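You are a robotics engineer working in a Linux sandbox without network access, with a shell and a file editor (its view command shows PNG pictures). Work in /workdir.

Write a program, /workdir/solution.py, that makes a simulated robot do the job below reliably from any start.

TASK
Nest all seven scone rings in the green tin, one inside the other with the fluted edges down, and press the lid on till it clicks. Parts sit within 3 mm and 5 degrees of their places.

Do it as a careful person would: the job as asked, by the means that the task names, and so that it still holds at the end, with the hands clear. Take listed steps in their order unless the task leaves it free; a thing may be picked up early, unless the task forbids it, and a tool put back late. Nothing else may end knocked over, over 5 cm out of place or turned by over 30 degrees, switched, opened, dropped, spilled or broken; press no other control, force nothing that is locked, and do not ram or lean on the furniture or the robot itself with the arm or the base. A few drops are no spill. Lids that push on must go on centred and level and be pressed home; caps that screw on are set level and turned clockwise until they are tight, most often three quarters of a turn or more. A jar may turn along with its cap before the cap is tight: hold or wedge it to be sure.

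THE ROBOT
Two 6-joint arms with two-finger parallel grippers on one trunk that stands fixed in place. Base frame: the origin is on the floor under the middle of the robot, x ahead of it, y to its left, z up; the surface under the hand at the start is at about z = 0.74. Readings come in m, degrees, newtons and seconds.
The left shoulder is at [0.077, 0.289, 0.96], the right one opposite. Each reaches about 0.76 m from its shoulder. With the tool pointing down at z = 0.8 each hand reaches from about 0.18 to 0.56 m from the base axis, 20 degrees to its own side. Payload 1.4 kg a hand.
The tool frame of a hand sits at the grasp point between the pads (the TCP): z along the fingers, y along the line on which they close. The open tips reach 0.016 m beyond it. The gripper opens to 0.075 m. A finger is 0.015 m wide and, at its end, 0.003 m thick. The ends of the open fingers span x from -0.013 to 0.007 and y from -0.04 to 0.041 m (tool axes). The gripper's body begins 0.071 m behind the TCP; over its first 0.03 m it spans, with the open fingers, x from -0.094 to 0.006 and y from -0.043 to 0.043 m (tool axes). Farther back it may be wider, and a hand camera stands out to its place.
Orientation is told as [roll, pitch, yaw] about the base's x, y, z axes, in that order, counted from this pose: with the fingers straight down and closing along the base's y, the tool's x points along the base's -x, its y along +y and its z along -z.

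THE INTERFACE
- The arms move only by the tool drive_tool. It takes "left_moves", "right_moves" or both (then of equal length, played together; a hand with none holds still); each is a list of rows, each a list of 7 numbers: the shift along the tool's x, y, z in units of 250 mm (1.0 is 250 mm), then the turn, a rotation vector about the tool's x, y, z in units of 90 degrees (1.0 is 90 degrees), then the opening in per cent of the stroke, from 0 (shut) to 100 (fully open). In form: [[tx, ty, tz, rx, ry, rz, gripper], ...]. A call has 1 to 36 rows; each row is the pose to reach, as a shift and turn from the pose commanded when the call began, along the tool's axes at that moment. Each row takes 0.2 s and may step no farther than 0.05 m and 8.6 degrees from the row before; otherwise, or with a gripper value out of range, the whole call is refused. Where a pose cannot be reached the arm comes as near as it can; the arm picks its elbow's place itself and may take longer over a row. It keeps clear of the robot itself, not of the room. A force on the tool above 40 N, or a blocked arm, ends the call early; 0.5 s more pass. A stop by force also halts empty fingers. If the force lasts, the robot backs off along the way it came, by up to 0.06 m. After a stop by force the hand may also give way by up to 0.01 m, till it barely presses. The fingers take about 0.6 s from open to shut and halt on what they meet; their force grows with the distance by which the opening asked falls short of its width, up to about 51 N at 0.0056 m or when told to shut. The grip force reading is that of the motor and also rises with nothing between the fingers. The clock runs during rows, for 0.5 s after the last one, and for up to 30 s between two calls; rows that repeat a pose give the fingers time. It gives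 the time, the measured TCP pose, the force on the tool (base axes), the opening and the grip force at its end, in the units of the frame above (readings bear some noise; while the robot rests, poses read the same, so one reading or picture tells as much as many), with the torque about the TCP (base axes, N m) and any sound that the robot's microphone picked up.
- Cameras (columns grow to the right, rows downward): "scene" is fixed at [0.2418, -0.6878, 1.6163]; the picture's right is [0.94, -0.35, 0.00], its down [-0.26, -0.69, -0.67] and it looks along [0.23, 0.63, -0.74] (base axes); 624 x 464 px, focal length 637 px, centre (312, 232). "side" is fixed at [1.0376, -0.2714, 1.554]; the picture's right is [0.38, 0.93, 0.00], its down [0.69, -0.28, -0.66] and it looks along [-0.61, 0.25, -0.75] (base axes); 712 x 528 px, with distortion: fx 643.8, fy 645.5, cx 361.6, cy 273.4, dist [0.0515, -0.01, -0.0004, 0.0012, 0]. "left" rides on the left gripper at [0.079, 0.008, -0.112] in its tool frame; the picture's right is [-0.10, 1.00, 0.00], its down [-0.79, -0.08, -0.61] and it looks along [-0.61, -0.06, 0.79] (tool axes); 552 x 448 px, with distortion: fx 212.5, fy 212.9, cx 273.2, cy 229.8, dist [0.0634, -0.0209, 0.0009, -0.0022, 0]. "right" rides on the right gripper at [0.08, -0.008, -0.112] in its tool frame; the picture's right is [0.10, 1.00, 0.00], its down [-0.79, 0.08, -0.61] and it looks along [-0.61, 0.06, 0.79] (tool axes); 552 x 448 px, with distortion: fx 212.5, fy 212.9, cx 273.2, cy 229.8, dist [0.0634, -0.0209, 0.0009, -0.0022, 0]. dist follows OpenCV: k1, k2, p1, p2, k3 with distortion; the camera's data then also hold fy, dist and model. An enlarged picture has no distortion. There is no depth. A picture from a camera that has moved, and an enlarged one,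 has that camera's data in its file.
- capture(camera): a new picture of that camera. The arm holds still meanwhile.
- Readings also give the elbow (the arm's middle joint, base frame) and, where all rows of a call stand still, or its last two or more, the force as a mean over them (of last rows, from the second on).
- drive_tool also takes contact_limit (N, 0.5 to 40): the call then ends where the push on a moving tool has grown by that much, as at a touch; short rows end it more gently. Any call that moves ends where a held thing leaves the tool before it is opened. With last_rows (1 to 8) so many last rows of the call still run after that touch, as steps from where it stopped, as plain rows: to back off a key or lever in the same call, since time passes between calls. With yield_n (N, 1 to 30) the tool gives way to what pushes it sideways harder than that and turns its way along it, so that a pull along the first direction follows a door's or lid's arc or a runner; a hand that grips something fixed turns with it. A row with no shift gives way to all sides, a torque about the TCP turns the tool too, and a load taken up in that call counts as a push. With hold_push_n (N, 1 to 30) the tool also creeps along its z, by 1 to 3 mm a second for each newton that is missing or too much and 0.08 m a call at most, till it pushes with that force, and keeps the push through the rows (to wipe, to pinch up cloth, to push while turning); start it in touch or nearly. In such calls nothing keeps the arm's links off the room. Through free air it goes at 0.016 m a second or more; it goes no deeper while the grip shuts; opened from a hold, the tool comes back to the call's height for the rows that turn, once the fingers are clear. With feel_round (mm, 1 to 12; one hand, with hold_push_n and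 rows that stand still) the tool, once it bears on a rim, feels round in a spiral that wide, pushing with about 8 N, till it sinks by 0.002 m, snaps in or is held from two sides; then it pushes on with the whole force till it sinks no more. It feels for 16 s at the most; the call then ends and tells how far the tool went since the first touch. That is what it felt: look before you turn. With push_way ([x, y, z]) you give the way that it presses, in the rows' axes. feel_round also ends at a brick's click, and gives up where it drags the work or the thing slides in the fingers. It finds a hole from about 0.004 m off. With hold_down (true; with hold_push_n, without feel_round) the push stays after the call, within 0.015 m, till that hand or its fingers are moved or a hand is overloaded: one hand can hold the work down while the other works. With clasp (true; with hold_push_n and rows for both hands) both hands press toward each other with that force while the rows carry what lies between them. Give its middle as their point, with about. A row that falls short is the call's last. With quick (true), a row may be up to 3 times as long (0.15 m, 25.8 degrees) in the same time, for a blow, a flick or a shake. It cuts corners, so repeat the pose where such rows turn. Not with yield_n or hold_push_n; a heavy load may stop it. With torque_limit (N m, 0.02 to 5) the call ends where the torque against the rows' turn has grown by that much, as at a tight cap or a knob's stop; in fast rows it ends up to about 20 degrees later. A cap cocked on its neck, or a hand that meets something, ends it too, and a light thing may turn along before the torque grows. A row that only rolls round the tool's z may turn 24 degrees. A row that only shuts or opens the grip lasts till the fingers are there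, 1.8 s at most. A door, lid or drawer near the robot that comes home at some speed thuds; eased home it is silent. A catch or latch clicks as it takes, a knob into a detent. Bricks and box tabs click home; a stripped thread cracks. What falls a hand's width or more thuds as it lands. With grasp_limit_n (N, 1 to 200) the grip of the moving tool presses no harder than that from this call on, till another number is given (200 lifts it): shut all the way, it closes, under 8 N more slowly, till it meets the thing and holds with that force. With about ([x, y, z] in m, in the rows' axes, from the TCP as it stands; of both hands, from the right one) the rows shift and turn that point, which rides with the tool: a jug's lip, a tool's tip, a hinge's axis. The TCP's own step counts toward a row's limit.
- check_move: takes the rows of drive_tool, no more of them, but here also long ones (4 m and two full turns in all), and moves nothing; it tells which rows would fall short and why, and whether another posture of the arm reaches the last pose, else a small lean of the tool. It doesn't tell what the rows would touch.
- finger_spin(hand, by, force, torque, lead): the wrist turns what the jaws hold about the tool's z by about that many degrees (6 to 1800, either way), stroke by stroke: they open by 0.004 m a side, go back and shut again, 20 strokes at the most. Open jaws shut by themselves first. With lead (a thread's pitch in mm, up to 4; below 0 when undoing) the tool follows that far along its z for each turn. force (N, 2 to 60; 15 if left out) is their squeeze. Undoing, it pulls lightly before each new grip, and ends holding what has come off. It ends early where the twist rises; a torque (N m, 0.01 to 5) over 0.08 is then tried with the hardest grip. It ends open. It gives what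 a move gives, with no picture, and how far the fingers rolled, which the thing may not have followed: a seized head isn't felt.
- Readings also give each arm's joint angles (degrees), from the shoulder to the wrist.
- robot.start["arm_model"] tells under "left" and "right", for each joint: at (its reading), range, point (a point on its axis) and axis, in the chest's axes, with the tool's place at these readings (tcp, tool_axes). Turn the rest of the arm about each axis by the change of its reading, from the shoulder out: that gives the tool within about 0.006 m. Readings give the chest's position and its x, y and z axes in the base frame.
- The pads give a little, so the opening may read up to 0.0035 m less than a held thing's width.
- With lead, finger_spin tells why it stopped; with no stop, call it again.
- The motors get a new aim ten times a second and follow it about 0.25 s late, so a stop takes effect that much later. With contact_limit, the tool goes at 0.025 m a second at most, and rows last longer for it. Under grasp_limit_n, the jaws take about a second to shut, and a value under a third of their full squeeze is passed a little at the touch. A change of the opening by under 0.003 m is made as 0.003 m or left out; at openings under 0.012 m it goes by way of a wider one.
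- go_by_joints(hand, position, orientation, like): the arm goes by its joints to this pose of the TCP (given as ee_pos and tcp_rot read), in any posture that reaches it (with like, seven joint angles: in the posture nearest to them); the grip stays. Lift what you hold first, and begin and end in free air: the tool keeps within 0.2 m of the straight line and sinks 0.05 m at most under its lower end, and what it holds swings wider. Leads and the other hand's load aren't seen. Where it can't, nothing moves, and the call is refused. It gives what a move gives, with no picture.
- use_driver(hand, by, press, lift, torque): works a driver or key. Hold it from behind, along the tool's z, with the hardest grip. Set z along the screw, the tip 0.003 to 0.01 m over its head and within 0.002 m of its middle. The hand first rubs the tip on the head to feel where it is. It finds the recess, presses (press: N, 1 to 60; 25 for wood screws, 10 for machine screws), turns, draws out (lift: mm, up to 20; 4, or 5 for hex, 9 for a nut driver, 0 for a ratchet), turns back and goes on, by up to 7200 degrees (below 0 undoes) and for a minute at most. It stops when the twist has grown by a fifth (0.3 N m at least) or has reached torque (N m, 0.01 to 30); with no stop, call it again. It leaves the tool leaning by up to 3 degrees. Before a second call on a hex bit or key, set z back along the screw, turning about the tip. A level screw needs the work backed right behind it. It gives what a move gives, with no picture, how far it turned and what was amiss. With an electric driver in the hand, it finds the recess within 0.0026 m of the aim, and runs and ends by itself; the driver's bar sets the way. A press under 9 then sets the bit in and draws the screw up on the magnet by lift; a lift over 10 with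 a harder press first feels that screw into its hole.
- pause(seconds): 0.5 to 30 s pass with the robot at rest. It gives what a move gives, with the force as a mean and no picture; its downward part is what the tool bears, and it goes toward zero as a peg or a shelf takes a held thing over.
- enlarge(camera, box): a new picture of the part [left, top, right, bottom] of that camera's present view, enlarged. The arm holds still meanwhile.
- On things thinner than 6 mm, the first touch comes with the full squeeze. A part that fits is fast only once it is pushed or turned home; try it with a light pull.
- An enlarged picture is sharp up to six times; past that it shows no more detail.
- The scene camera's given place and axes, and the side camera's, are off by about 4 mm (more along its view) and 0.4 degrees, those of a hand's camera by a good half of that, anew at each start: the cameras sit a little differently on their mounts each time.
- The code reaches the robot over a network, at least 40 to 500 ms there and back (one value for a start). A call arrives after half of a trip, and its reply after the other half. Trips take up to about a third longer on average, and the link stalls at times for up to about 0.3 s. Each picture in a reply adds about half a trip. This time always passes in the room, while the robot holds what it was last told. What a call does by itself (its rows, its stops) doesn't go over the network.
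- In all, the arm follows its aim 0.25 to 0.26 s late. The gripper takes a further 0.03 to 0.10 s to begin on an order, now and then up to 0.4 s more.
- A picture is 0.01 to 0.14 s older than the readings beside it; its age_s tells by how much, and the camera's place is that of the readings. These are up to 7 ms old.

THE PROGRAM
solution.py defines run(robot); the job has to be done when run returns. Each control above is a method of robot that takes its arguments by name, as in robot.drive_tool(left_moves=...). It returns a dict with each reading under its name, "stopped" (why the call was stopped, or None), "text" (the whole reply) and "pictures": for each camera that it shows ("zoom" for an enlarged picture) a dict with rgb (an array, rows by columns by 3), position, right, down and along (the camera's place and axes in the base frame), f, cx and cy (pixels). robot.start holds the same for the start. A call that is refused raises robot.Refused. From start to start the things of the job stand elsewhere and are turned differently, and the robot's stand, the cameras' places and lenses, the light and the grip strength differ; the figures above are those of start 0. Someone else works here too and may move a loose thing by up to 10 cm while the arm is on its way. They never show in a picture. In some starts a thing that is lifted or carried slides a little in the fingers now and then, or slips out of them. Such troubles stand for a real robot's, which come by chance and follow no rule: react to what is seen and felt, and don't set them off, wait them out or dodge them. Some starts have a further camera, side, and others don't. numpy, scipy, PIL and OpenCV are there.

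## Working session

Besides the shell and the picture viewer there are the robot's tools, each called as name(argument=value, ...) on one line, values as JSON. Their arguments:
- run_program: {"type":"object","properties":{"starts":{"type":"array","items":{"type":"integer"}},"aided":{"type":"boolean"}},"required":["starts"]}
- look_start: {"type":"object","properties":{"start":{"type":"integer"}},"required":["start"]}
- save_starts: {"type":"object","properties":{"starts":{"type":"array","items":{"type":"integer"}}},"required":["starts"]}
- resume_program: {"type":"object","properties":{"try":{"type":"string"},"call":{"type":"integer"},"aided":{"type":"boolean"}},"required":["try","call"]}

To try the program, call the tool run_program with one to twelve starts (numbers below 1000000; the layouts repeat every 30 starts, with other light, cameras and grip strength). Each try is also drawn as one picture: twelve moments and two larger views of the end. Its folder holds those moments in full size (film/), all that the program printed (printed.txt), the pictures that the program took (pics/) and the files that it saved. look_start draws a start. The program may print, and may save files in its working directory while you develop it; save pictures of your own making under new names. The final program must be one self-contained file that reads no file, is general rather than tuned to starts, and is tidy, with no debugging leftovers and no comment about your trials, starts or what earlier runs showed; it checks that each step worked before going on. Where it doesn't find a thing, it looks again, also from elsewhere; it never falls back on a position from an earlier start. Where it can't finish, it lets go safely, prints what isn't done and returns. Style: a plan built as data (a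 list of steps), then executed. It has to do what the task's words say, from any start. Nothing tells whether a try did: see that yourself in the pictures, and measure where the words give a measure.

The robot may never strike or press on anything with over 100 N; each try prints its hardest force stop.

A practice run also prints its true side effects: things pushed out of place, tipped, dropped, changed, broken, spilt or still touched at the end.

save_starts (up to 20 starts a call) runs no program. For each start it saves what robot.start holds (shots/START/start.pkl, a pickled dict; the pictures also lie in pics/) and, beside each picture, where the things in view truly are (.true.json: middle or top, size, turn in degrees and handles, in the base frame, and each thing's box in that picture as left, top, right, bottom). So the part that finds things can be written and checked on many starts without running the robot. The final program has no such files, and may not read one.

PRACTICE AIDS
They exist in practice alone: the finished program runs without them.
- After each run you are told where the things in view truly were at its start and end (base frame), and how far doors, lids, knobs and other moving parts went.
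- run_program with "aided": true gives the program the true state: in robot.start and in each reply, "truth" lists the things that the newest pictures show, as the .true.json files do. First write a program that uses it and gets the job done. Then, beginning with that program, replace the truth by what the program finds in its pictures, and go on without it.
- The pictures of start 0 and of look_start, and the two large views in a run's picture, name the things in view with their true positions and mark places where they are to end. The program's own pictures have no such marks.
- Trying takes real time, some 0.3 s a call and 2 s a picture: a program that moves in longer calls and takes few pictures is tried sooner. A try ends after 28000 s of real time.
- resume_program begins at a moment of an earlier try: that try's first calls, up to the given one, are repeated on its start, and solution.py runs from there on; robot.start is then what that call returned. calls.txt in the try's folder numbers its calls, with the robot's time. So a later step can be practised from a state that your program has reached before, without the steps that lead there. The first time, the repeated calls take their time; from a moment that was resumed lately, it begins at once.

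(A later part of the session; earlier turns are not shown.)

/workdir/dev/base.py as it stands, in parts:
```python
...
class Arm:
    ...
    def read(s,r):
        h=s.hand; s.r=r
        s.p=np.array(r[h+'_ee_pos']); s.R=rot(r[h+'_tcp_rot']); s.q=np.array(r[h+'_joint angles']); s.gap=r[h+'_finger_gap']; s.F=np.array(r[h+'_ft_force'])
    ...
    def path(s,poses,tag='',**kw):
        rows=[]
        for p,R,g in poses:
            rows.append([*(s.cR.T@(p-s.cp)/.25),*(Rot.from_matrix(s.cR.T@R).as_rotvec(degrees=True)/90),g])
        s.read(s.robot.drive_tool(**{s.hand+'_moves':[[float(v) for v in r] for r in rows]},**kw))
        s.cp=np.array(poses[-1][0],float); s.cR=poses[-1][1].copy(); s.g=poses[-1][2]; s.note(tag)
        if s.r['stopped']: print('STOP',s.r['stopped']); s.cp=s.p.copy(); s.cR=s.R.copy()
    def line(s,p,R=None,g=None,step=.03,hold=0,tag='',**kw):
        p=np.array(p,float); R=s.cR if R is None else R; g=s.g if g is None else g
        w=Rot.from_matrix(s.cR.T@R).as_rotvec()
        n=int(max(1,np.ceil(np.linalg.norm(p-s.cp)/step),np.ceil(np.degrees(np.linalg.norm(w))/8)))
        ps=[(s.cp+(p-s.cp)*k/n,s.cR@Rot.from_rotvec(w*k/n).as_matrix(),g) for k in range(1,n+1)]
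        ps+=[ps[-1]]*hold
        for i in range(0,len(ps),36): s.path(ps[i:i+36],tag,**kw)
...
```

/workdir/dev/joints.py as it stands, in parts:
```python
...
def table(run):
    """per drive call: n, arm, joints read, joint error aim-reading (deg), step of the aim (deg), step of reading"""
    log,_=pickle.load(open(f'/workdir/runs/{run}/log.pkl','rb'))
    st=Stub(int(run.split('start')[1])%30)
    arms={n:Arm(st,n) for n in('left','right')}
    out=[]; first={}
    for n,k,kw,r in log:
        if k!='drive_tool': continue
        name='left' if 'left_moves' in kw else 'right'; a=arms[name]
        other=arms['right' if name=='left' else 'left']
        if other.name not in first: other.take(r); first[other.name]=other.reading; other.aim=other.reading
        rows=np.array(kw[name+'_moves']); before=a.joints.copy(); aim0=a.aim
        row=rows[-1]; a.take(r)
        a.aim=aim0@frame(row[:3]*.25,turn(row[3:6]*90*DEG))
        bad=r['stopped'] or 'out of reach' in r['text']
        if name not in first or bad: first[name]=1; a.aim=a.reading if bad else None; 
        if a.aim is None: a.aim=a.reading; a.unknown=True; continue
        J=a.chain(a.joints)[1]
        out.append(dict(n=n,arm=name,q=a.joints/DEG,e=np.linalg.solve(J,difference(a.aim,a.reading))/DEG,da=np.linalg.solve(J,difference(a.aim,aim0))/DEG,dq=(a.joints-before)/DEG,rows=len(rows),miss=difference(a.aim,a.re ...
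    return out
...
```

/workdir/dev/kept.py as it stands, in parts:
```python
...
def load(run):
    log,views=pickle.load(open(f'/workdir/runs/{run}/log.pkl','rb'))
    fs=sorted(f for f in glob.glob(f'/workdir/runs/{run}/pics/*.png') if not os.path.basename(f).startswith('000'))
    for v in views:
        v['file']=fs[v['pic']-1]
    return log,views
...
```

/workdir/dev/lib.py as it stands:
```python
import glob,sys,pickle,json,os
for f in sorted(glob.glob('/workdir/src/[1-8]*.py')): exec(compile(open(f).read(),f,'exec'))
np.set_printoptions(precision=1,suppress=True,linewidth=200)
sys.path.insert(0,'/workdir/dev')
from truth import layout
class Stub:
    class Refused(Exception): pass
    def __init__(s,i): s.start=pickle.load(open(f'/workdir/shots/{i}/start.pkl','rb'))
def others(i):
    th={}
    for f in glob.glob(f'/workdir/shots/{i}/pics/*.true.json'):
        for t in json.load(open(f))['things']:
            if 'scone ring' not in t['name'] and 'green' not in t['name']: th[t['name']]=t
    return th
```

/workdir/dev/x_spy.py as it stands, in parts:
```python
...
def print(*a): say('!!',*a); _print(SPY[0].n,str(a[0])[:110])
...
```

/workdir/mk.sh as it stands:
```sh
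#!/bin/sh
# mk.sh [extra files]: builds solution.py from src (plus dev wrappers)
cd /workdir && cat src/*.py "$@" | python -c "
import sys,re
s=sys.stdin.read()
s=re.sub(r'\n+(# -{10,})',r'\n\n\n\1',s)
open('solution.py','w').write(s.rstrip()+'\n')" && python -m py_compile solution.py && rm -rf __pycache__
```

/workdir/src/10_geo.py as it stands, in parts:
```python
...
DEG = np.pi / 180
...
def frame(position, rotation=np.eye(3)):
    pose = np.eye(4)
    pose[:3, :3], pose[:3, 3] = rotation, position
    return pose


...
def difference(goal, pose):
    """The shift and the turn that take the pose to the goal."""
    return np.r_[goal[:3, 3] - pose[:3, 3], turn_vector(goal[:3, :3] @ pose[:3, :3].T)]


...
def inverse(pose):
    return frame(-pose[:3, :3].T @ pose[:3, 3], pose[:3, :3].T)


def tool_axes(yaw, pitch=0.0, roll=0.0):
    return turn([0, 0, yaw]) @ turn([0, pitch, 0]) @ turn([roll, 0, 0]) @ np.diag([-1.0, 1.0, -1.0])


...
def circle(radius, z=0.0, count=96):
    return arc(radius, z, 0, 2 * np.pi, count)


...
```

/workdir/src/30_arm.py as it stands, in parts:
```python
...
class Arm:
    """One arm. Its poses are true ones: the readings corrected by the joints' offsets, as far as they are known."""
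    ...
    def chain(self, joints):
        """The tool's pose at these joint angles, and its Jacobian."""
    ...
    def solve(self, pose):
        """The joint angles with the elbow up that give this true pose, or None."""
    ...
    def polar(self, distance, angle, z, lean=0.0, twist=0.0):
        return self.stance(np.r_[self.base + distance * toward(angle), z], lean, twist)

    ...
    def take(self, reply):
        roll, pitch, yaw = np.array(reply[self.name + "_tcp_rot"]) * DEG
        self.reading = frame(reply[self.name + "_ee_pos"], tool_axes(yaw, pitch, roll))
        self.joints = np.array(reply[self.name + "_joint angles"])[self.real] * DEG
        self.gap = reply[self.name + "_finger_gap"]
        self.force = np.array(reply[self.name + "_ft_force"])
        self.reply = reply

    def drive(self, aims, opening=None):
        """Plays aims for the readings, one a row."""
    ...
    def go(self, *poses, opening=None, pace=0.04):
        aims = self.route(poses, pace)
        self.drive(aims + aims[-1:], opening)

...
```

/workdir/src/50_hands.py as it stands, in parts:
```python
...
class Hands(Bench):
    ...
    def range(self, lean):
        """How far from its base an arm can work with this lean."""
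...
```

```bash
cd /workdir; sed -i "s/force=a.force,/force=a.force,tau=J.T@np.r_[a.force,r[name+'_wrist_torque']],last=np.linalg.solve(J,difference(a.aim,aim0@frame(rows[max(len(rows)-3,0)][:3]*.25,turn(rows[max(len(rows)-3,0)][3:6]*90*DEG)) if len(rows)>2 else aim0))\/DEG,/" dev/joints.py
cat > dev/plot.py <<'E'
import numpy as np, cv2
COL=[(200,60,0),(0,0,220),(0,150,0),(160,0,160),(0,140,220),(100,100,100),(150,150,0),(0,0,0)]
def panel(series,title='',xl=None,yl=None,w=380,h=280):
    im=np.full((h,w,3),255,np.uint8)
    X=np.concatenate([np.asarray(s[0],float) for s in series]); Y=np.concatenate([np.asarray(s[1],float) for s in series])
    xl=xl or (np.nanmin(X),np.nanmax(X)+1e-9); yl=yl or (np.nanmin(Y),np.nanmax(Y)+1e-9)
    px=lambda x:int(35+(x-xl[0])/(xl[1]-xl[0])*(w-45)); py=lambda y:int(h-20-(y-yl[0])/(yl[1]-yl[0])*(h-40))
    def ticks(l):
        st=10**np.floor(np.log10((l[1]-l[0])/2.5)); st*=[1,2,5][int(np.searchsorted([6,12],(l[1]-l[0])/st))]
        return np.arange(np.ceil(l[0]/st),np.floor(l[1]/st)+1)*st
    for t in ticks(xl): cv2.line(im,(px(t),20),(px(t),h-20),(170,)*3 if abs(t)<1e-9 else (230,)*3); cv2.putText(im,'%g'%round(t,6),(px(t)-8,h-6),0,.35,(0,0,0))
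    for t in ticks(yl): cv2.line(im,(35,py(t)),(w-10,py(t)),(170,)*3 if abs(t)<1e-9 else (230,)*3); cv2.putText(im,'%g'%round(t,6),(1,py(t)+3),0,.35,(0,0,0))
    for i,s in enumerate(series):
        pts=[(px(np.clip(x,*xl)),py(np.clip(y,*yl))) for x,y in zip(s[0],s[1]) if np.isfinite(x) and np.isfinite(y)]
        for p in pts: cv2.circle(im,p,2,COL[i%8],-1)
        if len(s)>2 and pts: cv2.polylines(im,[np.array(pts)],False,COL[i%8])
    cv2.putText(im,title,(40,13),0,.45,(0,0,0)); return im
def sheet(panels,cols,path):
    panels=panels+[np.full_like(panels[0],255)]*(-len(panels)%cols)
    cv2.imwrite(path,np.vstack([np.hstack(panels[i:i+cols]) for i in range(0,len(panels),cols)]))
E
cat > tmp/j1.py <<'E'
import sys; sys.path.insert(0,'/workdir/dev')
from joints import *; from plot import *
P=[]
for run,arm in (('019_start62','left'),('019_start60','right'),('019_start63','right')):
    T=[t for t in table(run) if t['arm']==arm]
    print(run,len(T),sum(t['unknown'] for t in T))
    for j in (1,2,3):
        P.append(panel([([t['dq'][j] for t in T if (t['q'][2]<75)==far],[t['e'][j] for t in T if (t['q'][2]<75)==far]) for far in(0,1)],f'{run} e{j+1} vs dq',(-5,5),(-1.5,1.5)))
    j=1;P.append(panel([([t['e'][j] for t in T],[t['tau'][j] for t in T]) for j in (1,2,3)],'tau vs e',(-1.5,1.5),(-3,3)))
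sheet(P,4,'tmp/j1.png')
E
python tmp/j1.py
```

```text
019_start62 141 141
019_start60 267 267
019_start63 140 0
```

View /workdir/tmp/j1.png

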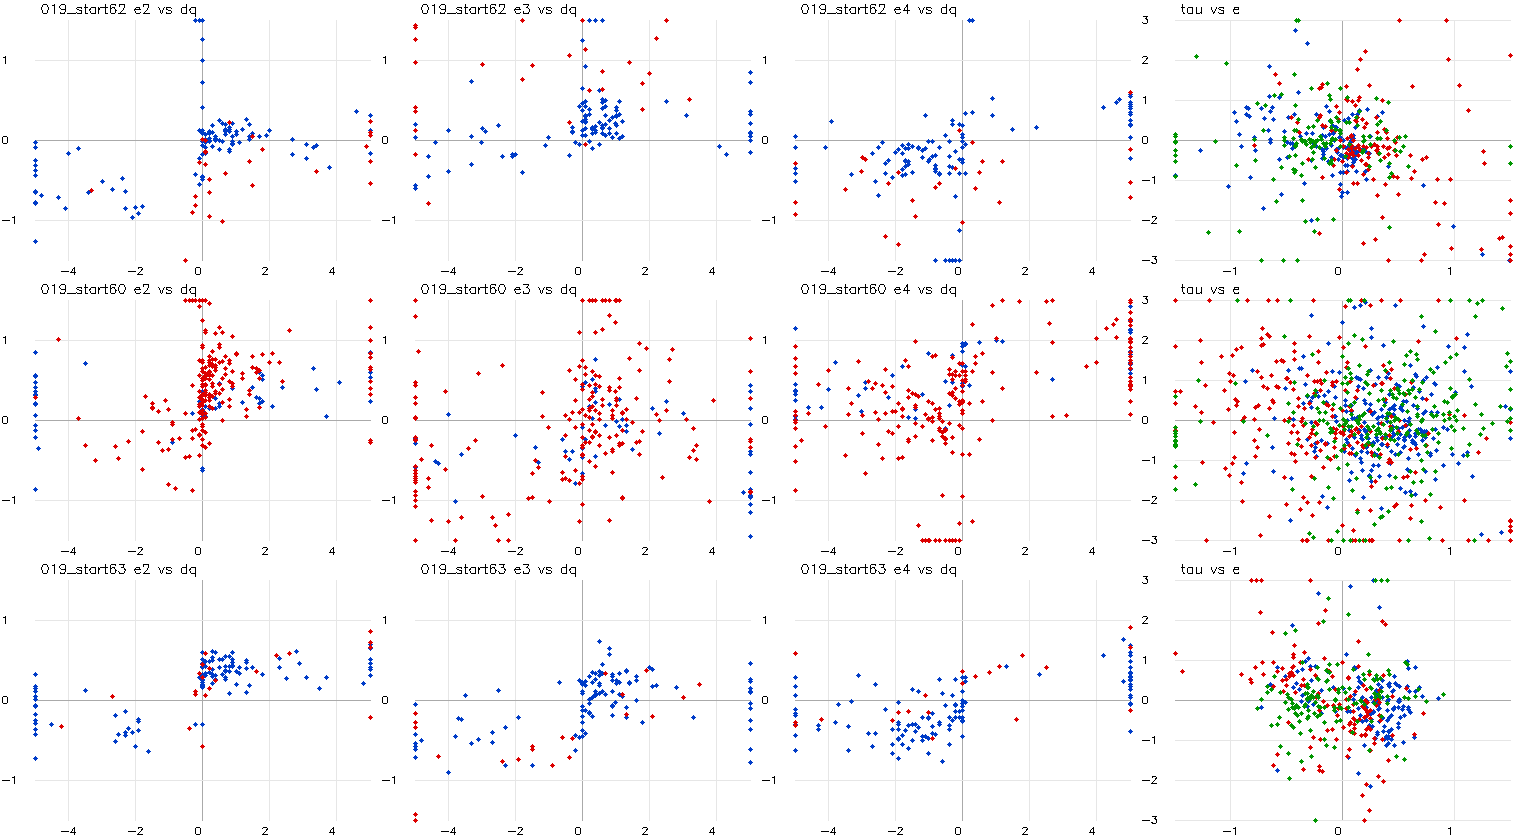

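```bash
cd /workdir; cat > dev/x_fric.py <<'E'

import pickle
def run(robot):
    rng=np.random.default_rng(1); out=[]
    for name,dist,lean,ang in (('right',0.55,20,15),('right',0.40,12,25),('left',0.50,12,-15)):
        arm=Arm(robot,name)
        p=arm.polar(dist,ang*DEG,0.90,lean*DEG)
        arm.take(robot.go_by_joints(hand=name,position=p[:3,3].tolist(),orientation=[0,-lean,ang])); arm.aim=p
        q=arm.solve(p); fix=inverse(arm.chain(q)[0])@p
        def step(dq,rows,tag,hold=0):
            nonlocal q
            aims=[arm.chain(q+dq*DEG*k/rows)[0]@fix for k in range(1,rows+1)]
            q=q+dq*DEG; before=arm.reading
            arm.drive(aims+aims[-1:]*hold)
            J=arm.chain(q)[1]
            out.append(dict(arm=name,dist=dist,tag=tag,rows=rows,hold=hold,da=dq,q=q/DEG,read=arm.joints/DEG,e=np.linalg.solve(J,difference(arm.aim,arm.reading))/DEG,
                dq=np.linalg.solve(J,difference(arm.reading,before))/DEG,miss=difference(arm.aim,arm.reading),J=J,force=arm.force))
        for j in range(4):
            for s in (1,.3,.3,.15,.15,.15,.15,0,-.3,-.3,-.3,-.3,-.15,-.15,-.15,-.15,0,-1,.6):
                step(np.eye(6)[j]*s,2,'single%d'%j)
        q0=q.copy()
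        for i in range(90):
            rows=(2,4,8)[i%3]
            step(np.clip((q0-q)/DEG*.6+rng.normal(size=6)*[.6,.8,1.2,1.2,.6,.6],-2.2,2.2),rows,'random')
        try: arm.go(arm.polar(.2,-30*DEG*(name=='right'),.96))
        except Trouble: pass
    pickle.dump(out,open('fric.pkl','wb'))
E
./mk.sh dev/x_fric.py
```

```text
(no output)
```

run_program(starts=[74,60,73], aided=true)

```text
start 74: the program crashed; ended at 0 s after 1 calls; force stops 0; side effects: none; picture: runs/020_start74/film.png
truly, at the start (base frame, m): green ring tin middle [0.577, -0.123, 0.76], turned 19.0 degrees; fluted scone ring middle [0.431, -0.156, 0.756], turned 60.0 degrees; fluted scone ring middle [0.486, -0.002, 0.756], turned -67.0 degrees; fluted scone ring middle [0.317, -0.052, 0.756], turned -79.0 degrees; fluted scone ring middle [0.352, 0.033, 0.756], turned -24.0 degrees; fluted scone ring middle [0.527, -0.265, 0.756], turned -55.0 degrees; fluted scone ring middle [0.369, 0.234, 0.756], turned 155.0 degrees; fluted scone ring middle [0.324, -0.28, 0.756], turned -93.0 degrees; green tin lid middle [0.653, 0.226, 0.757], turned -90.0 degrees
truly, at the end (base frame, m): green ring tin middle [0.577, -0.123, 0.76], turned 19.0 degrees; fluted scone ring middle [0.431, -0.156, 0.756], turned 60.0 degrees; fluted scone ring middle [0.486, -0.002, 0.756], turned -67.0 degrees; fluted scone ring middle [0.317, -0.052, 0.756], turned -79.0 degrees; fluted scone ring middle [0.352, 0.033, 0.756], turned -24.0 degrees; fluted scone ring middle [0.527, -0.265, 0.756], turned -55.0 degrees; fluted scone ring middle [0.369, 0.234, 0.756], turned 155.0 degrees; fluted scone ring middle [0.324, -0.28, 0.756], turned -93.0 degrees; green tin lid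 middle [0.653, 0.226, 0.757], turned -90.0 degrees
Traceback (most recent call last):
  File "solution.py", line 1132, in run
    arm.take(robot.go_by_joints(hand=name,position=p[:3,3].tolist(),orientation=[0,-lean,ang])); arm.aim=p
             ~~~~~~~~~~~~~~~~~~^^^^^^^^^^^^^^^^^^^^^^^^^^^^^^^^^^^^^^^^^^^^^^^^^^^^^^^^^^^^^^^
Refused: it found no way there; nothing moved

start 60: the program crashed; ended at 0 s after 1 calls; force stops 0; side effects: none; picture: runs/020_start60/film.png
truly, at the start (base frame, m): green ring tin middle [0.57, -0.084, 0.76], turned 64.0 degrees; fluted scone ring middle [0.469, 0.092, 0.756], turned -120.0 degrees; fluted scone ring middle [0.453, -0.088, 0.756], turned 61.0 degrees; fluted scone ring middle [0.545, -0.24, 0.756], turned -2.0 degrees; fluted scone ring middle [0.556, 0.062, 0.756], turned 126.0 degrees; fluted scone ring middle [0.435, -0.206, 0.756], turned 17.0 degrees; fluted scone ring middle [0.341, -0.055, 0.756], turned 58.0 degrees; fluted scone ring middle [0.489, -0.33, 0.756], turned -93.0 degrees; green tin lid middle [0.576, 0.2, 0.757], turned -4.0 degrees
truly, at the end (base frame, m): green ring tin middle [0.57, -0.084, 0.76], turned 64.0 degrees; fluted scone ring middle [0.469, 0.092, 0.756], turned -120.0 degrees; fluted scone ring middle [0.453, -0.088, 0.756], turned 61.0 degrees; fluted scone ring middle [0.545, -0.24, 0.756], turned -2.0 degrees; fluted scone ring middle [0.556, 0.062, 0.756], turned 126.0 degrees; fluted scone ring middle [0.435, -0.206, 0.756], turned 17.0 degrees; fluted scone ring middle [0.341, -0.055, 0.756], turned 58.0 degrees; fluted scone ring middle [0.489, -0.33, 0.756], turned -93.0 degrees; green tin lid middle [0.576, 0.2, 0.757], turned -4.0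 degrees
Traceback (most recent call last):
  File "solution.py", line 1132, in run
    arm.take(robot.go_by_joints(hand=name,position=p[:3,3].tolist(),orientation=[0,-lean,ang])); arm.aim=p
             ~~~~~~~~~~~~~~~~~~^^^^^^^^^^^^^^^^^^^^^^^^^^^^^^^^^^^^^^^^^^^^^^^^^^^^^^^^^^^^^^^
Refused: it found no way there; nothing moved

start 73: the program crashed; ended at 0 s after 1 calls; force stops 0; side effects: none; picture: runs/020_start73/film.png
truly, at the start (base frame, m): green ring tin middle [0.372, -0.196, 0.76], turned -89.0 degrees; fluted scone ring middle [0.517, 0.159, 0.756], turned -168.0 degrees; fluted scone ring middle [0.31, -0.005, 0.756], turned -125.0 degrees; fluted scone ring middle [0.503, -0.108, 0.756], turned -65.0 degrees; fluted scone ring middle [0.414, 0.188, 0.756], turned 108.0 degrees; fluted scone ring middle [0.481, 0.061, 0.756], turned -142.0 degrees; fluted scone ring middle [0.617, 0.093, 0.756], turned 102.0 degrees; fluted scone ring middle [0.56, -0.214, 0.756], turned 15.0 degrees; green tin lid middle [0.428, 0.326, 0.757], turned -120.0 degrees
truly, at the end (base frame, m): green ring tin middle [0.372, -0.196, 0.76], turned -89.0 degrees; fluted scone ring middle [0.517, 0.159, 0.756], turned -168.0 degrees; fluted scone ring middle [0.31, -0.005, 0.756], turned -125.0 degrees; fluted scone ring middle [0.503, -0.108, 0.756], turned -65.0 degrees; fluted scone ring middle [0.414, 0.188, 0.756], turned 108.0 degrees; fluted scone ring middle [0.481, 0.061, 0.756], turned -142.0 degrees; fluted scone ring middle [0.617, 0.093, 0.756], turned 102.0 degrees; fluted scone ring middle [0.56, -0.214, 0.756], turned 15.0 degrees; green tin lid middle [0.428, 0.326, 0.757], turned -120.0 degrees
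Traceback (most recent call last):
  File "solution.py", line 1132, in run
    arm.take(robot.go_by_joints(hand=name,position=p[:3,3].tolist(),orientation=[0,-lean,ang])); arm.aim=p
             ~~~~~~~~~~~~~~~~~~^^^^^^^^^^^^^^^^^^^^^^^^^^^^^^^^^^^^^^^^^^^^^^^^^^^^^^^^^^^^^^^
Refused: it found no way there; nothing moved
```

```bash
cd /workdir; python - <<'E'
s=open('dev/x_fric.py').read()
s=s.replace("""    for name,dist,lean,ang in (('right',0.55,20,15),('right',0.40,12,25),('left',0.50,12,-15)):
        arm=Arm(robot,name)
        p=arm.polar(dist,ang*DEG,0.90,lean*DEG)
        arm.take(robot.go_by_joints(hand=name,position=p[:3,3].tolist(),orientation=[0,-lean,ang])); arm.aim=p
""","""    arms={n:Arm(robot,n) for n in ('left','right')}
    arms['left'].go(arms['left'].polar(.2,0,.96))
    for name,dist,lean,ang in (('right',0.545,22,15),('right',0.40,12,25),('left',0.48,12,-15)):
        arm=arms[name]
        p=arm.polar(dist,ang*DEG,0.86,lean*DEG)
        arm.go(arm.polar(.35,ang*DEG,.93,lean*DEG),p,opening=0); p=arm.aim
""")
s=s.replace("""        try: arm.go""","""        r=arm.reply
        try:
            arm.take(robot.go_by_joints(hand=name,position=r[name+'_ee_pos'],orientation=r[name+'_tcp_rot']))
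            roll,pitch,yaw=np.array(r[name+'_tcp_rot'])*DEG
            arm.aim=p=frame(r[name+'_ee_pos'],tool_axes(yaw,pitch,roll)); q=arm.solve(p); fix=inverse(arm.chain(q)[0])@p; q0=q.copy()
            for i in range(30): step(np.clip((q0-q)/DEG*.6+rng.normal(size=6)*[.6,.8,1.2,1.2,.6,.6],-2.2,2.2),4,'synced')
        except robot.Refused as e: print(e)
        try: arm.go""")
s=s.replace("def run(robot):","def run(robot):\n    try: run2(robot)\n    except Exception as e: print(repr(e))\ndef run2(robot):")
s=s.replace("    pickle.dump","        pickle.dump")
open('dev/x_fric.py','w').write(s)
E
./mk.sh dev/x_fric.py
```

```text
(no output)
```

run_program(starts=[74,60,73], aided=true)

```text
start 74: the program ran to its end; ended at 842 s after 598 calls; force stops 0; side effects: none; picture: runs/021_start74/film.png
truly, at the start (base frame, m): green ring tin middle [0.577, -0.123, 0.76], turned 19.0 degrees; fluted scone ring middle [0.431, -0.156, 0.756], turned 60.0 degrees; fluted scone ring middle [0.486, -0.002, 0.756], turned -67.0 degrees; fluted scone ring middle [0.317, -0.052, 0.756], turned -79.0 degrees; fluted scone ring middle [0.352, 0.033, 0.756], turned -24.0 degrees; fluted scone ring middle [0.527, -0.265, 0.756], turned -55.0 degrees; fluted scone ring middle [0.369, 0.234, 0.756], turned 155.0 degrees; fluted scone ring middle [0.324, -0.28, 0.756], turned -93.0 degrees; green tin lid middle [0.653, 0.226, 0.757], turned -90.0 degrees
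truly, at the end (base frame, m): green ring tin middle [0.577, -0.123, 0.76], turned 19.0 degrees; fluted scone ring middle [0.431, -0.156, 0.756], turned 60.0 degrees; fluted scone ring middle [0.486, -0.002, 0.756], turned -67.0 degrees; fluted scone ring middle [0.317, -0.052, 0.756], turned -79.0 degrees; fluted scone ring middle [0.352, 0.033, 0.756], turned -24.0 degrees; fluted scone ring middle [0.527, -0.265, 0.756], turned -55.0 degrees; fluted scone ring middle [0.369, 0.234, 0.756], turned 155.0 degrees; fluted scone ring middle [0.324, -0.28, 0.756], turned -93.0 degrees; green tin lid middle [0.653, 0.226, 0.757], turned -90.0 degrees; spare oven door middle [0.497, -0.623, 0.78], turned -90.0 degrees; black pivot nut middle [0.421, -0.732, 0.797], turned -90.0 degrees; brass keeper nut middle [0.389, -0.782, 0.8], turned -90.0 degrees

start 60: the program ran to its end; ended at 798 s after 598 calls; force stops 0; side effects: none; picture: runs/021_start60/film.png
truly, at the start (base frame, m): green ring tin middle [0.57, -0.084, 0.76], turned 64.0 degrees; fluted scone ring middle [0.469, 0.092, 0.756], turned -120.0 degrees; fluted scone ring middle [0.453, -0.088, 0.756], turned 61.0 degrees; fluted scone ring middle [0.545, -0.24, 0.756], turned -2.0 degrees; fluted scone ring middle [0.556, 0.062, 0.756], turned 126.0 degrees; fluted scone ring middle [0.435, -0.206, 0.756], turned 17.0 degrees; fluted scone ring middle [0.341, -0.055, 0.756], turned 58.0 degrees; fluted scone ring middle [0.489, -0.33, 0.756], turned -93.0 degrees; green tin lid middle [0.576, 0.2, 0.757], turned -4.0 degrees
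truly, at the end (base frame, m): green ring tin middle [0.57, -0.084, 0.76], turned 64.0 degrees; fluted scone ring middle [0.469, 0.092, 0.756], turned -120.0 degrees; fluted scone ring middle [0.453, -0.088, 0.756], turned 61.0 degrees; fluted scone ring middle [0.545, -0.24, 0.756], turned -2.0 degrees; fluted scone ring middle [0.556, 0.062, 0.756], turned 126.0 degrees; fluted scone ring middle [0.435, -0.206, 0.756], turned 17.0 degrees; fluted scone ring middle [0.341, -0.055, 0.756], turned 58.0 degrees; fluted scone ring middle [0.489, -0.33, 0.756], turned -93.0 degrees; green tin lid middle [0.576, 0.2, 0.757], turned -4.0 degrees; spare oven door middle [0.497, -0.623, 0.78], turned -90.0 degrees; black pivot nut middle [0.421, -0.732, 0.797], turned -90.0 degrees; brass keeper nut middle [0.389, -0.782, 0.8], turned -90.0 degrees

start 73: the program ran to its end; ended at 950 s after 598 calls; force stops 0; side effects: none; picture: runs/021_start73/film.png
truly, at the start (base frame, m): green ring tin middle [0.372, -0.196, 0.76], turned -89.0 degrees; fluted scone ring middle [0.517, 0.159, 0.756], turned -168.0 degrees; fluted scone ring middle [0.31, -0.005, 0.756], turned -125.0 degrees; fluted scone ring middle [0.503, -0.108, 0.756], turned -65.0 degrees; fluted scone ring middle [0.414, 0.188, 0.756], turned 108.0 degrees; fluted scone ring middle [0.481, 0.061, 0.756], turned -142.0 degrees; fluted scone ring middle [0.617, 0.093, 0.756], turned 102.0 degrees; fluted scone ring middle [0.56, -0.214, 0.756], turned 15.0 degrees; green tin lid middle [0.428, 0.326, 0.757], turned -120.0 degrees
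truly, at the end (base frame, m): green ring tin middle [0.372, -0.196, 0.76], turned -89.0 degrees; fluted scone ring middle [0.517, 0.159, 0.756], turned -168.0 degrees; fluted scone ring middle [0.31, -0.005, 0.756], turned -125.0 degrees; fluted scone ring middle [0.503, -0.108, 0.756], turned -65.0 degrees; fluted scone ring middle [0.414, 0.188, 0.756], turned 108.0 degrees; fluted scone ring middle [0.481, 0.061, 0.756], turned -142.0 degrees; fluted scone ring middle [0.617, 0.093, 0.756], turned 102.0 degrees; fluted scone ring middle [0.56, -0.214, 0.756], turned 15.0 degrees; green tin lid middle [0.428, 0.326, 0.757], turned -120.0 degrees; black pivot nut middle [0.421, -0.632, 0.797], turned -90.0 degrees; spare oven door middle [0.497, -0.523, 0.78], turned -90.0 degrees; brass keeper nut middle [0.389, -0.682, 0.8], turned -90.0 degrees; latch keeper middle [0.421, -0.682, 0.784], turned -90.0 degrees; brass keeper nut middle [0.453, -0.682, 0.8], turned -90.0 degrees; new latch middle [0.421, -0.688, 0.799], turned -90.0 degrees
```

```bash
cd /workdir; cat > tmp/j2.py <<'E'
import sys,pickle; sys.path.insert(0,'/workdir/dev')
from plot import *
np.set_printoptions(precision=2,suppress=True,linewidth=200)
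P=[]
for run,dist in ((74,.545),(74,.40),(60,.545),(73,.48)):
    O=[o for o in pickle.load(open(f'/workdir/runs/021_start{run}/fric.pkl','rb')) if o['dist']==dist]
    for j in range(4):
        S=[o for o in O if o['tag']=='single%d'%j]
        a=np.cumsum([o['da'][j] for o in S])
        P.append(panel([(a,a-np.array([o['e'][j] for o in S]),1)],f'{run} {dist} J{j+1} true vs aim',(-.5,2.5),(-.8,2.5),h=240))
sheet(P,4,'tmp/j2.png')
P=[]
for run,dist in ((74,.545),(60,.545),(73,.48)):
    O=[o for o in pickle.load(open(f'/workdir/runs/021_start{run}/fric.pkl','rb')) if o['dist']==dist]
    for j in range(5):
        P.append(panel([([o['dq'][j] for o in O if o['rows']==r and o['tag']==t],[o['e'][j] for o in O if o['rows']==r and o['tag']==t]) for r,t in((2,'random'),(4,'random'),(8,'random'),(4,'synced'))],f'{run} {dist} e{j+1} vs dq',(-2.5,2.5),(-1.2,1.2),w=320))
sheet(P,5,'tmp/j3.png')
E
python tmp/j2.py
```

```text
(no output)
```

View /workdir/tmp/j2.png

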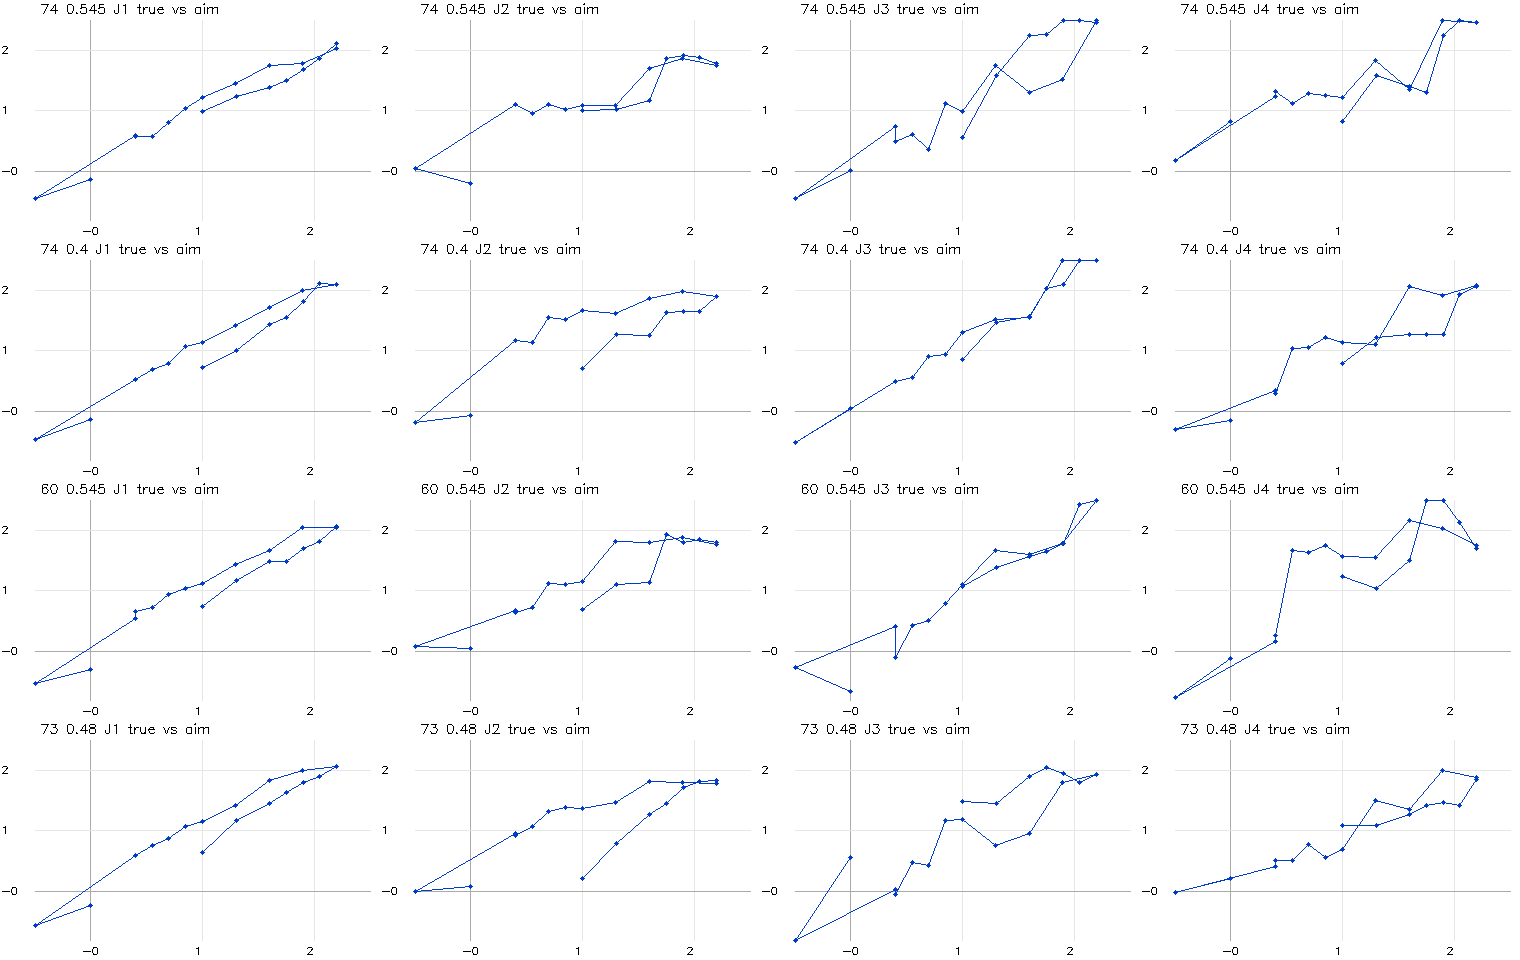

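View /workdir/tmp/j3.png

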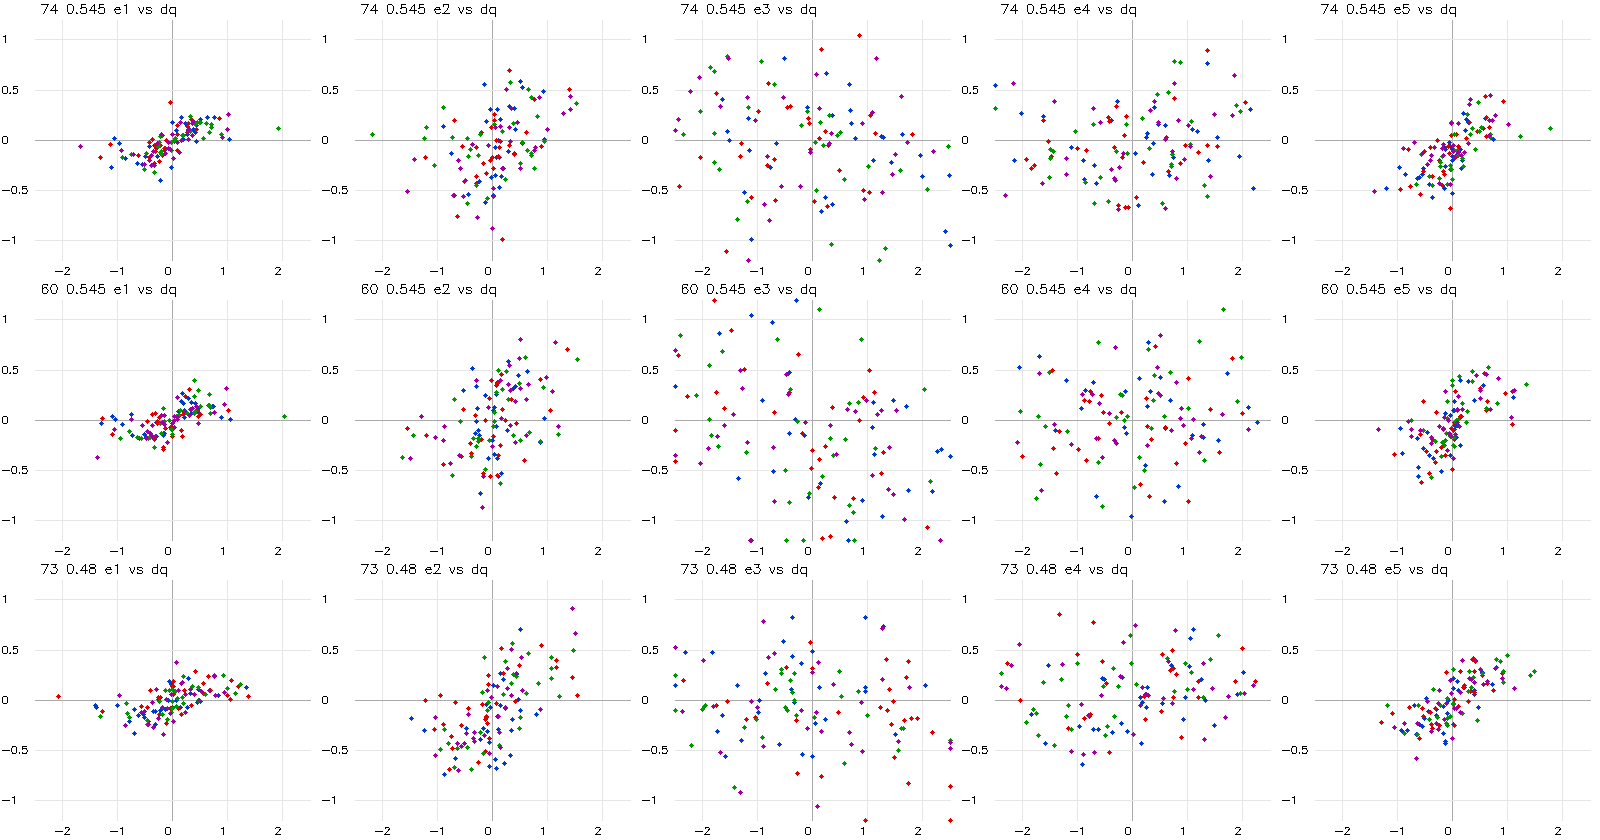

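```bash
cd /workdir; cat > tmp/j3.py <<'E'
import sys,pickle,numpy as np
np.set_printoptions(precision=2,suppress=True,linewidth=200)
for run,dist,tags in ((74,.545,('single1','single2','single3')),):
    O=[o for o in pickle.load(open(f'/workdir/runs/021_start{run}/fric.pkl','rb')) if o['dist']==dist]
    q0=O[0]['q']-O[0]['da']; r0=O[0]['read']
    for o in O:
        if o['tag'] in tags: print(o['tag'][-1],'aim',(o['q']-q0)[1:4],'read',(o['read']-r0)[1:4],'via pose',(o['q']-q0-o['e'])[1:4],'miss',(o['miss'][:3]*1000).round(1),(o['miss'][3:]*57.3).round(1))
E
python tmp/j3.py
```

```text
1 aim [1. 0. 0.] read [ 1.4 -1.1  0.7] via pose [ 1.  -0.6  0.4] miss [-1.4  1.7 -2.8] [-0.1  0.2  0.3]
1 aim [1.3 0.  0. ] read [ 1.5 -0.3  0.3] via pose [ 1.03  0.29 -0.12] miss [-0.2  1.7 -1. ] [-0.   0.1  0.2]
1 aim [1.6 0.  0. ] read [ 1.6  0.4 -0.3] via pose [ 1.17  0.92 -0.69] miss [-0.1  1.2  0.3] [0.  0.2 0.2]
1 aim [1.75 0.   0.  ] read [ 2.4 -1.2  0.7] via pose [ 1.87 -0.51  0.24] miss [-1.3  1.1 -1.3] [0.1 0.2 0.2]
1 aim [1.9 0.  0. ] read [2.4 0.1 0.2] via pose [ 1.91  0.65 -0.16] miss [1.8 1.7 3.3] [ 0.2 -0.5  0.2]
1 aim [2.05 0.   0.  ] read [2.3 0.1 0.1] via pose [ 1.88  0.64 -0.23] miss [1.2 1.3 1.6] [ 0.1 -0.2  0. ]
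1 aim [2.2 0.  0. ] read [ 2.3 -0.2  0.1] via pose [ 1.78  0.54 -0.42] miss [-0.6  1.1 -1.3] [0.  0.3 0. ]
1 aim [2.2 0.  0. ] read [ 2.3 -0.2  0.1] via pose [ 1.74  0.66 -0.5 ] miss [-0.5  1.1 -1.1] [0.  0.3 0. ]
1 aim [1.9 0.  0. ] read [ 2.4 -0.7  0.6] via pose [ 1.86 -0.03  0.17] miss [ 0.3  0.8 -0.4] [ 0.1 -0.1  0. ]
1 aim [1.6 0.  0. ] read [ 2.2 -0.9  0.9] via pose [ 1.7  -0.14  0.34] miss [0.7 1.3 0.4] [ 0.2 -0.3  0. ]
1 aim [1.3 0.  0. ] read [ 1.7  0.  -0.1] via pose [ 1.09  0.87 -0.66] miss [-0.1  2.7  2.1] [-0.  -0.   0.2]
1 aim [1. 0. 0.] read [ 1.5 -0.7  0.6] via pose [ 1.09 -0.12  0.13] miss [-0.5  2.6  0.3] [ 0.1 -0.1  0.2]
1 aim [0.85 0.   0.  ] read [ 1.5 -1.2  0.8] via pose [ 1.02 -0.55  0.33] miss [-1.3  2.3 -1. ] [0.1 0.1 0.1]
1 aim [0.7 0.  0. ] read [ 1.6 -1.2  0.8] via pose [ 1.11 -0.64  0.44] miss [-0.3  0.6  0.7] [ 0.1 -0.2  0.1]
1 aim [0.55 0.   0.  ] read [ 1.5 -1.6  1.2] via pose [ 0.95 -0.86  0.7 ] miss [-0.2  0.8 -0.2] [ 0.2 -0.2  0.1]
1 aim [0.4 0.  0. ] read [ 1.5 -1.3  1. ] via pose [ 1.1  -0.79  0.68] miss [0.5 1.2 2.9] [ 0.2 -0.6  0.1]
1 aim [0.4 0.  0. ] read [ 1.5 -1.3  1. ] via pose [ 1.1  -0.76  0.66] miss [0.5 1.2 3. ] [ 0.2 -0.6  0.1]
1 aim [-0.6  0.   0. ] read [ 0.6 -0.9  0.8] via pose [ 0.04 -0.14  0.29] miss [1.3 1.9 5.4] [ 0.4 -0.7  0.2]
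1 aim [0. 0. 0.] read [ 0.3 -0.2  0.4] via pose [-0.2   0.37  0.03] miss [1.  1.4 0.1] [ 0.2 -0.1 -0. ]
2 aim [0. 1. 0.] read [ 0.5 -0.1  1. ] via pose [-0.05  0.56  0.49] miss [-0.1  0.7 -2.4] [0.1 0.  0. ]
2 aim [0.  1.3 0. ] read [0.5 1.  0.5] via pose [0.06 1.58 0.05] miss [1.3 1.4 2.1] [ 0.2 -0.4  0. ]
2 aim [0.  1.6 0. ] read [0.3 1.5 0.3] via pose [-0.22  2.24 -0.22] miss [1.1 1.5 1.1] [ 0.1 -0.2  0.1]
2 aim [0.   1.75 0.  ] read [0.3 1.6 0.3] via pose [-0.26  2.26 -0.2 ] miss [0.6 1.3 0.1] [ 0.1 -0.   0.1]
2 aim [0.  1.9 0. ] read [0.4 2.  0.2] via pose [-0.02  2.53 -0.21] miss [1.5 1.3 2.9] [ 0.2 -0.4  0.1]
2 aim [0.   2.05 0.  ] read [0.4 1.9 0.2] via pose [-0.08  2.55 -0.27] miss [0.6 1.2 1.6] [ 0.1 -0.1  0.1]
2 aim [0.  2.2 0. ] read [0.4 1.9 0.2] via pose [-0.02  2.46 -0.14] miss [0.3 1.  1. ] [ 0.1 -0.1  0.1]
2 aim [0.  2.2 0. ] read [0.4 1.9 0.2] via pose [-0.06  2.55 -0.19] miss [0.4 1.  1.1] [ 0.1 -0.1  0.1]
2 aim [0.  1.9 0. ] read [0.5 0.9 0.6] via pose [0.   1.51 0.19] miss [-1.2  0.8 -1.8] [0.  0.2 0.1]
2 aim [0.  1.6 0. ] read [0.5 0.6 1. ] via pose [0.03 1.31 0.46] miss [ 0.5  1.  -0.9] [ 0.1 -0.2  0.1]
2 aim [0.  1.3 0. ] read [ 0.4  1.2 -0.1] via pose [-0.01  1.75 -0.43] miss [-0.4  2.   1.9] [0.1 0.  0.2]
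2 aim [0. 1. 0.] read [0.4 0.4 0.3] via pose [-0.06  0.98 -0.13] miss [-1.3  2.1 -0.7] [0.  0.2 0.2]
2 aim [0.   0.85 0.  ] read [0.4 0.3 0.4] via pose [-0.22  1.12 -0.09] miss [ 0.2  0.5 -0.7] [0.1 0.1 0.1]
2 aim [0.  0.7 0. ] read [ 0.5 -0.2  0.4] via pose [0.02 0.37 0.01] miss [-1.8  1.5 -1.5] [-0.1  0.3  0.2]
2 aim [0.   0.55 0.  ] read [ 0.5 -0.1  0.5] via pose [-0.    0.61  0.1 ] miss [0.2 1.5 0.4] [ 0.1 -0.1  0.2]
2 aim [0.  0.4 0. ] read [ 0.5 -0.1  0.5] via pose [0.05 0.49 0.07] miss [0.5 1.1 0.9] [ 0.1 -0.2  0.1]
2 aim [0.  0.4 0. ] read [0.5 0.  0.4] via pose [-0.03  0.74 -0.11] miss [0.7 1.1 1.4] [ 0.1 -0.2  0.1]
2 aim [ 0.  -0.6  0. ] read [ 0.6 -1.1  0.3] via pose [ 0.11 -0.45 -0.17] miss [-0.1  0.9  1.7] [ 0.1 -0.1 -0.1]
2 aim [0. 0. 0.] read [ 0.7 -0.9  0.5] via pose [ 0.09  0.01 -0.11] miss [-0.5  1.   0.8] [-0.   0.   0.1]
3 aim [0. 0. 1.] read [ 0.7 -0.8  1.4] via pose [ 0.08 -0.01  0.83] miss [-0.9  0.8  0.5] [ 0.2  0.1 -0. ]
3 aim [0.  0.  1.3] read [ 0.8 -1.   2. ] via pose [ 0.33 -0.41  1.58] miss [-0.3  1.1  1.1] [ 0.1 -0.2  0. ]
3 aim [0.  0.  1.6] read [ 0.8 -0.4  1.9] via pose [0.27 0.43 1.41] miss [1.2 1.1 4.5] [ 0.2 -0.5 -0.1]
3 aim [0.   0.   1.75] read [ 0.9 -0.2  1.8] via pose [0.39 0.4  1.31] miss [0.4 0.5 5.2] [ 0.2 -0.3 -0.1]
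3 aim [0.  0.  1.9] read [ 0.9 -1.5  2.8] via pose [ 0.27 -0.62  2.25] miss [-0.9  0.8 -0.5] [0. 0. 0.]
3 aim [0.   0.   2.05] read [ 1.  -1.4  2.9] via pose [ 0.56 -0.88  2.51] miss [-0.8  0.1  0.9] [ 0.1 -0.1 -0.1]
3 aim [0.  0.  2.2] read [ 1.  -1.   2.8] via pose [ 0.58 -0.54  2.46] miss [-0.2  0.2  2.6] [ 0.2 -0.3 -0.1]
3 aim [0.  0.  2.2] read [ 1.  -1.   2.8] via pose [ 0.58 -0.54  2.46] miss [-0.2  0.2  2.6] [ 0.2 -0.3 -0.1]
3 aim [0.  0.  1.9] read [ 0.9 -1.3  2.9] via pose [ 0.55 -0.79  2.55] miss [0.2 0.6 1.3] [ 0.2 -0.4 -0.1]
3 aim [0.  0.  1.6] read [ 0.6 -0.2  1.8] via pose [0.13 0.42 1.35] miss [0.7 1.  3.2] [ 0.1 -0.3  0. ]
3 aim [0.  0.  1.3] read [ 0.5 -1.4  2.3] via pose [ 0.03 -0.76  1.82] miss [-1.   0.  -3.2] [ 0.   0.2 -0.1]
3 aim [0. 0. 1.] read [ 0.6 -0.9  1.7] via pose [ 0.1  -0.23  1.23] miss [-0.1  0.8 -0.1] [ 0.1 -0.1  0. ]
3 aim [0.   0.   0.85] read [ 0.5 -1.3  1.7] via pose [ 0.03 -0.59  1.26] miss [-0.8  0.4 -2.5] [ 0.1  0.2 -0.1]
3 aim [0.  0.  0.7] read [ 0.6 -1.2  1.7] via pose [ 0.08 -0.57  1.29] miss [ 0.1  0.6 -1.7] [ 0.1 -0.1 -0.1]
3 aim [0.   0.   0.55] read [ 0.6 -1.2  1.6] via pose [-0.03 -0.39  1.12] miss [ 0.6  0.5 -1.8] [ 0.1 -0.1 -0.1]
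3 aim [0.  0.  0.4] read [ 1.1 -2.2  1.6] via pose [ 0.69 -1.72  1.33] miss [-2.1 -0.3 -1.9] [-0.   0.1 -0.1]
3 aim [0.  0.  0.4] read [ 1.2 -1.9  1.6] via pose [ 0.75 -1.39  1.24] miss [-1.  -0.1  0.3] [ 0.1 -0.2 -0.1]
3 aim [ 0.   0.  -0.6] read [ 0.8 -1.1  0.5] via pose [ 0.4  -0.68  0.18] miss [0.9 0.9 0.8] [ 0.1 -0.5  0. ]
3 aim [0. 0. 0.] read [ 1.  -1.6  1.3] via pose [ 0.43 -0.95  0.82] miss [ 0.2  0.  -0.4] [ 0.2 -0.3 -0.1]
```

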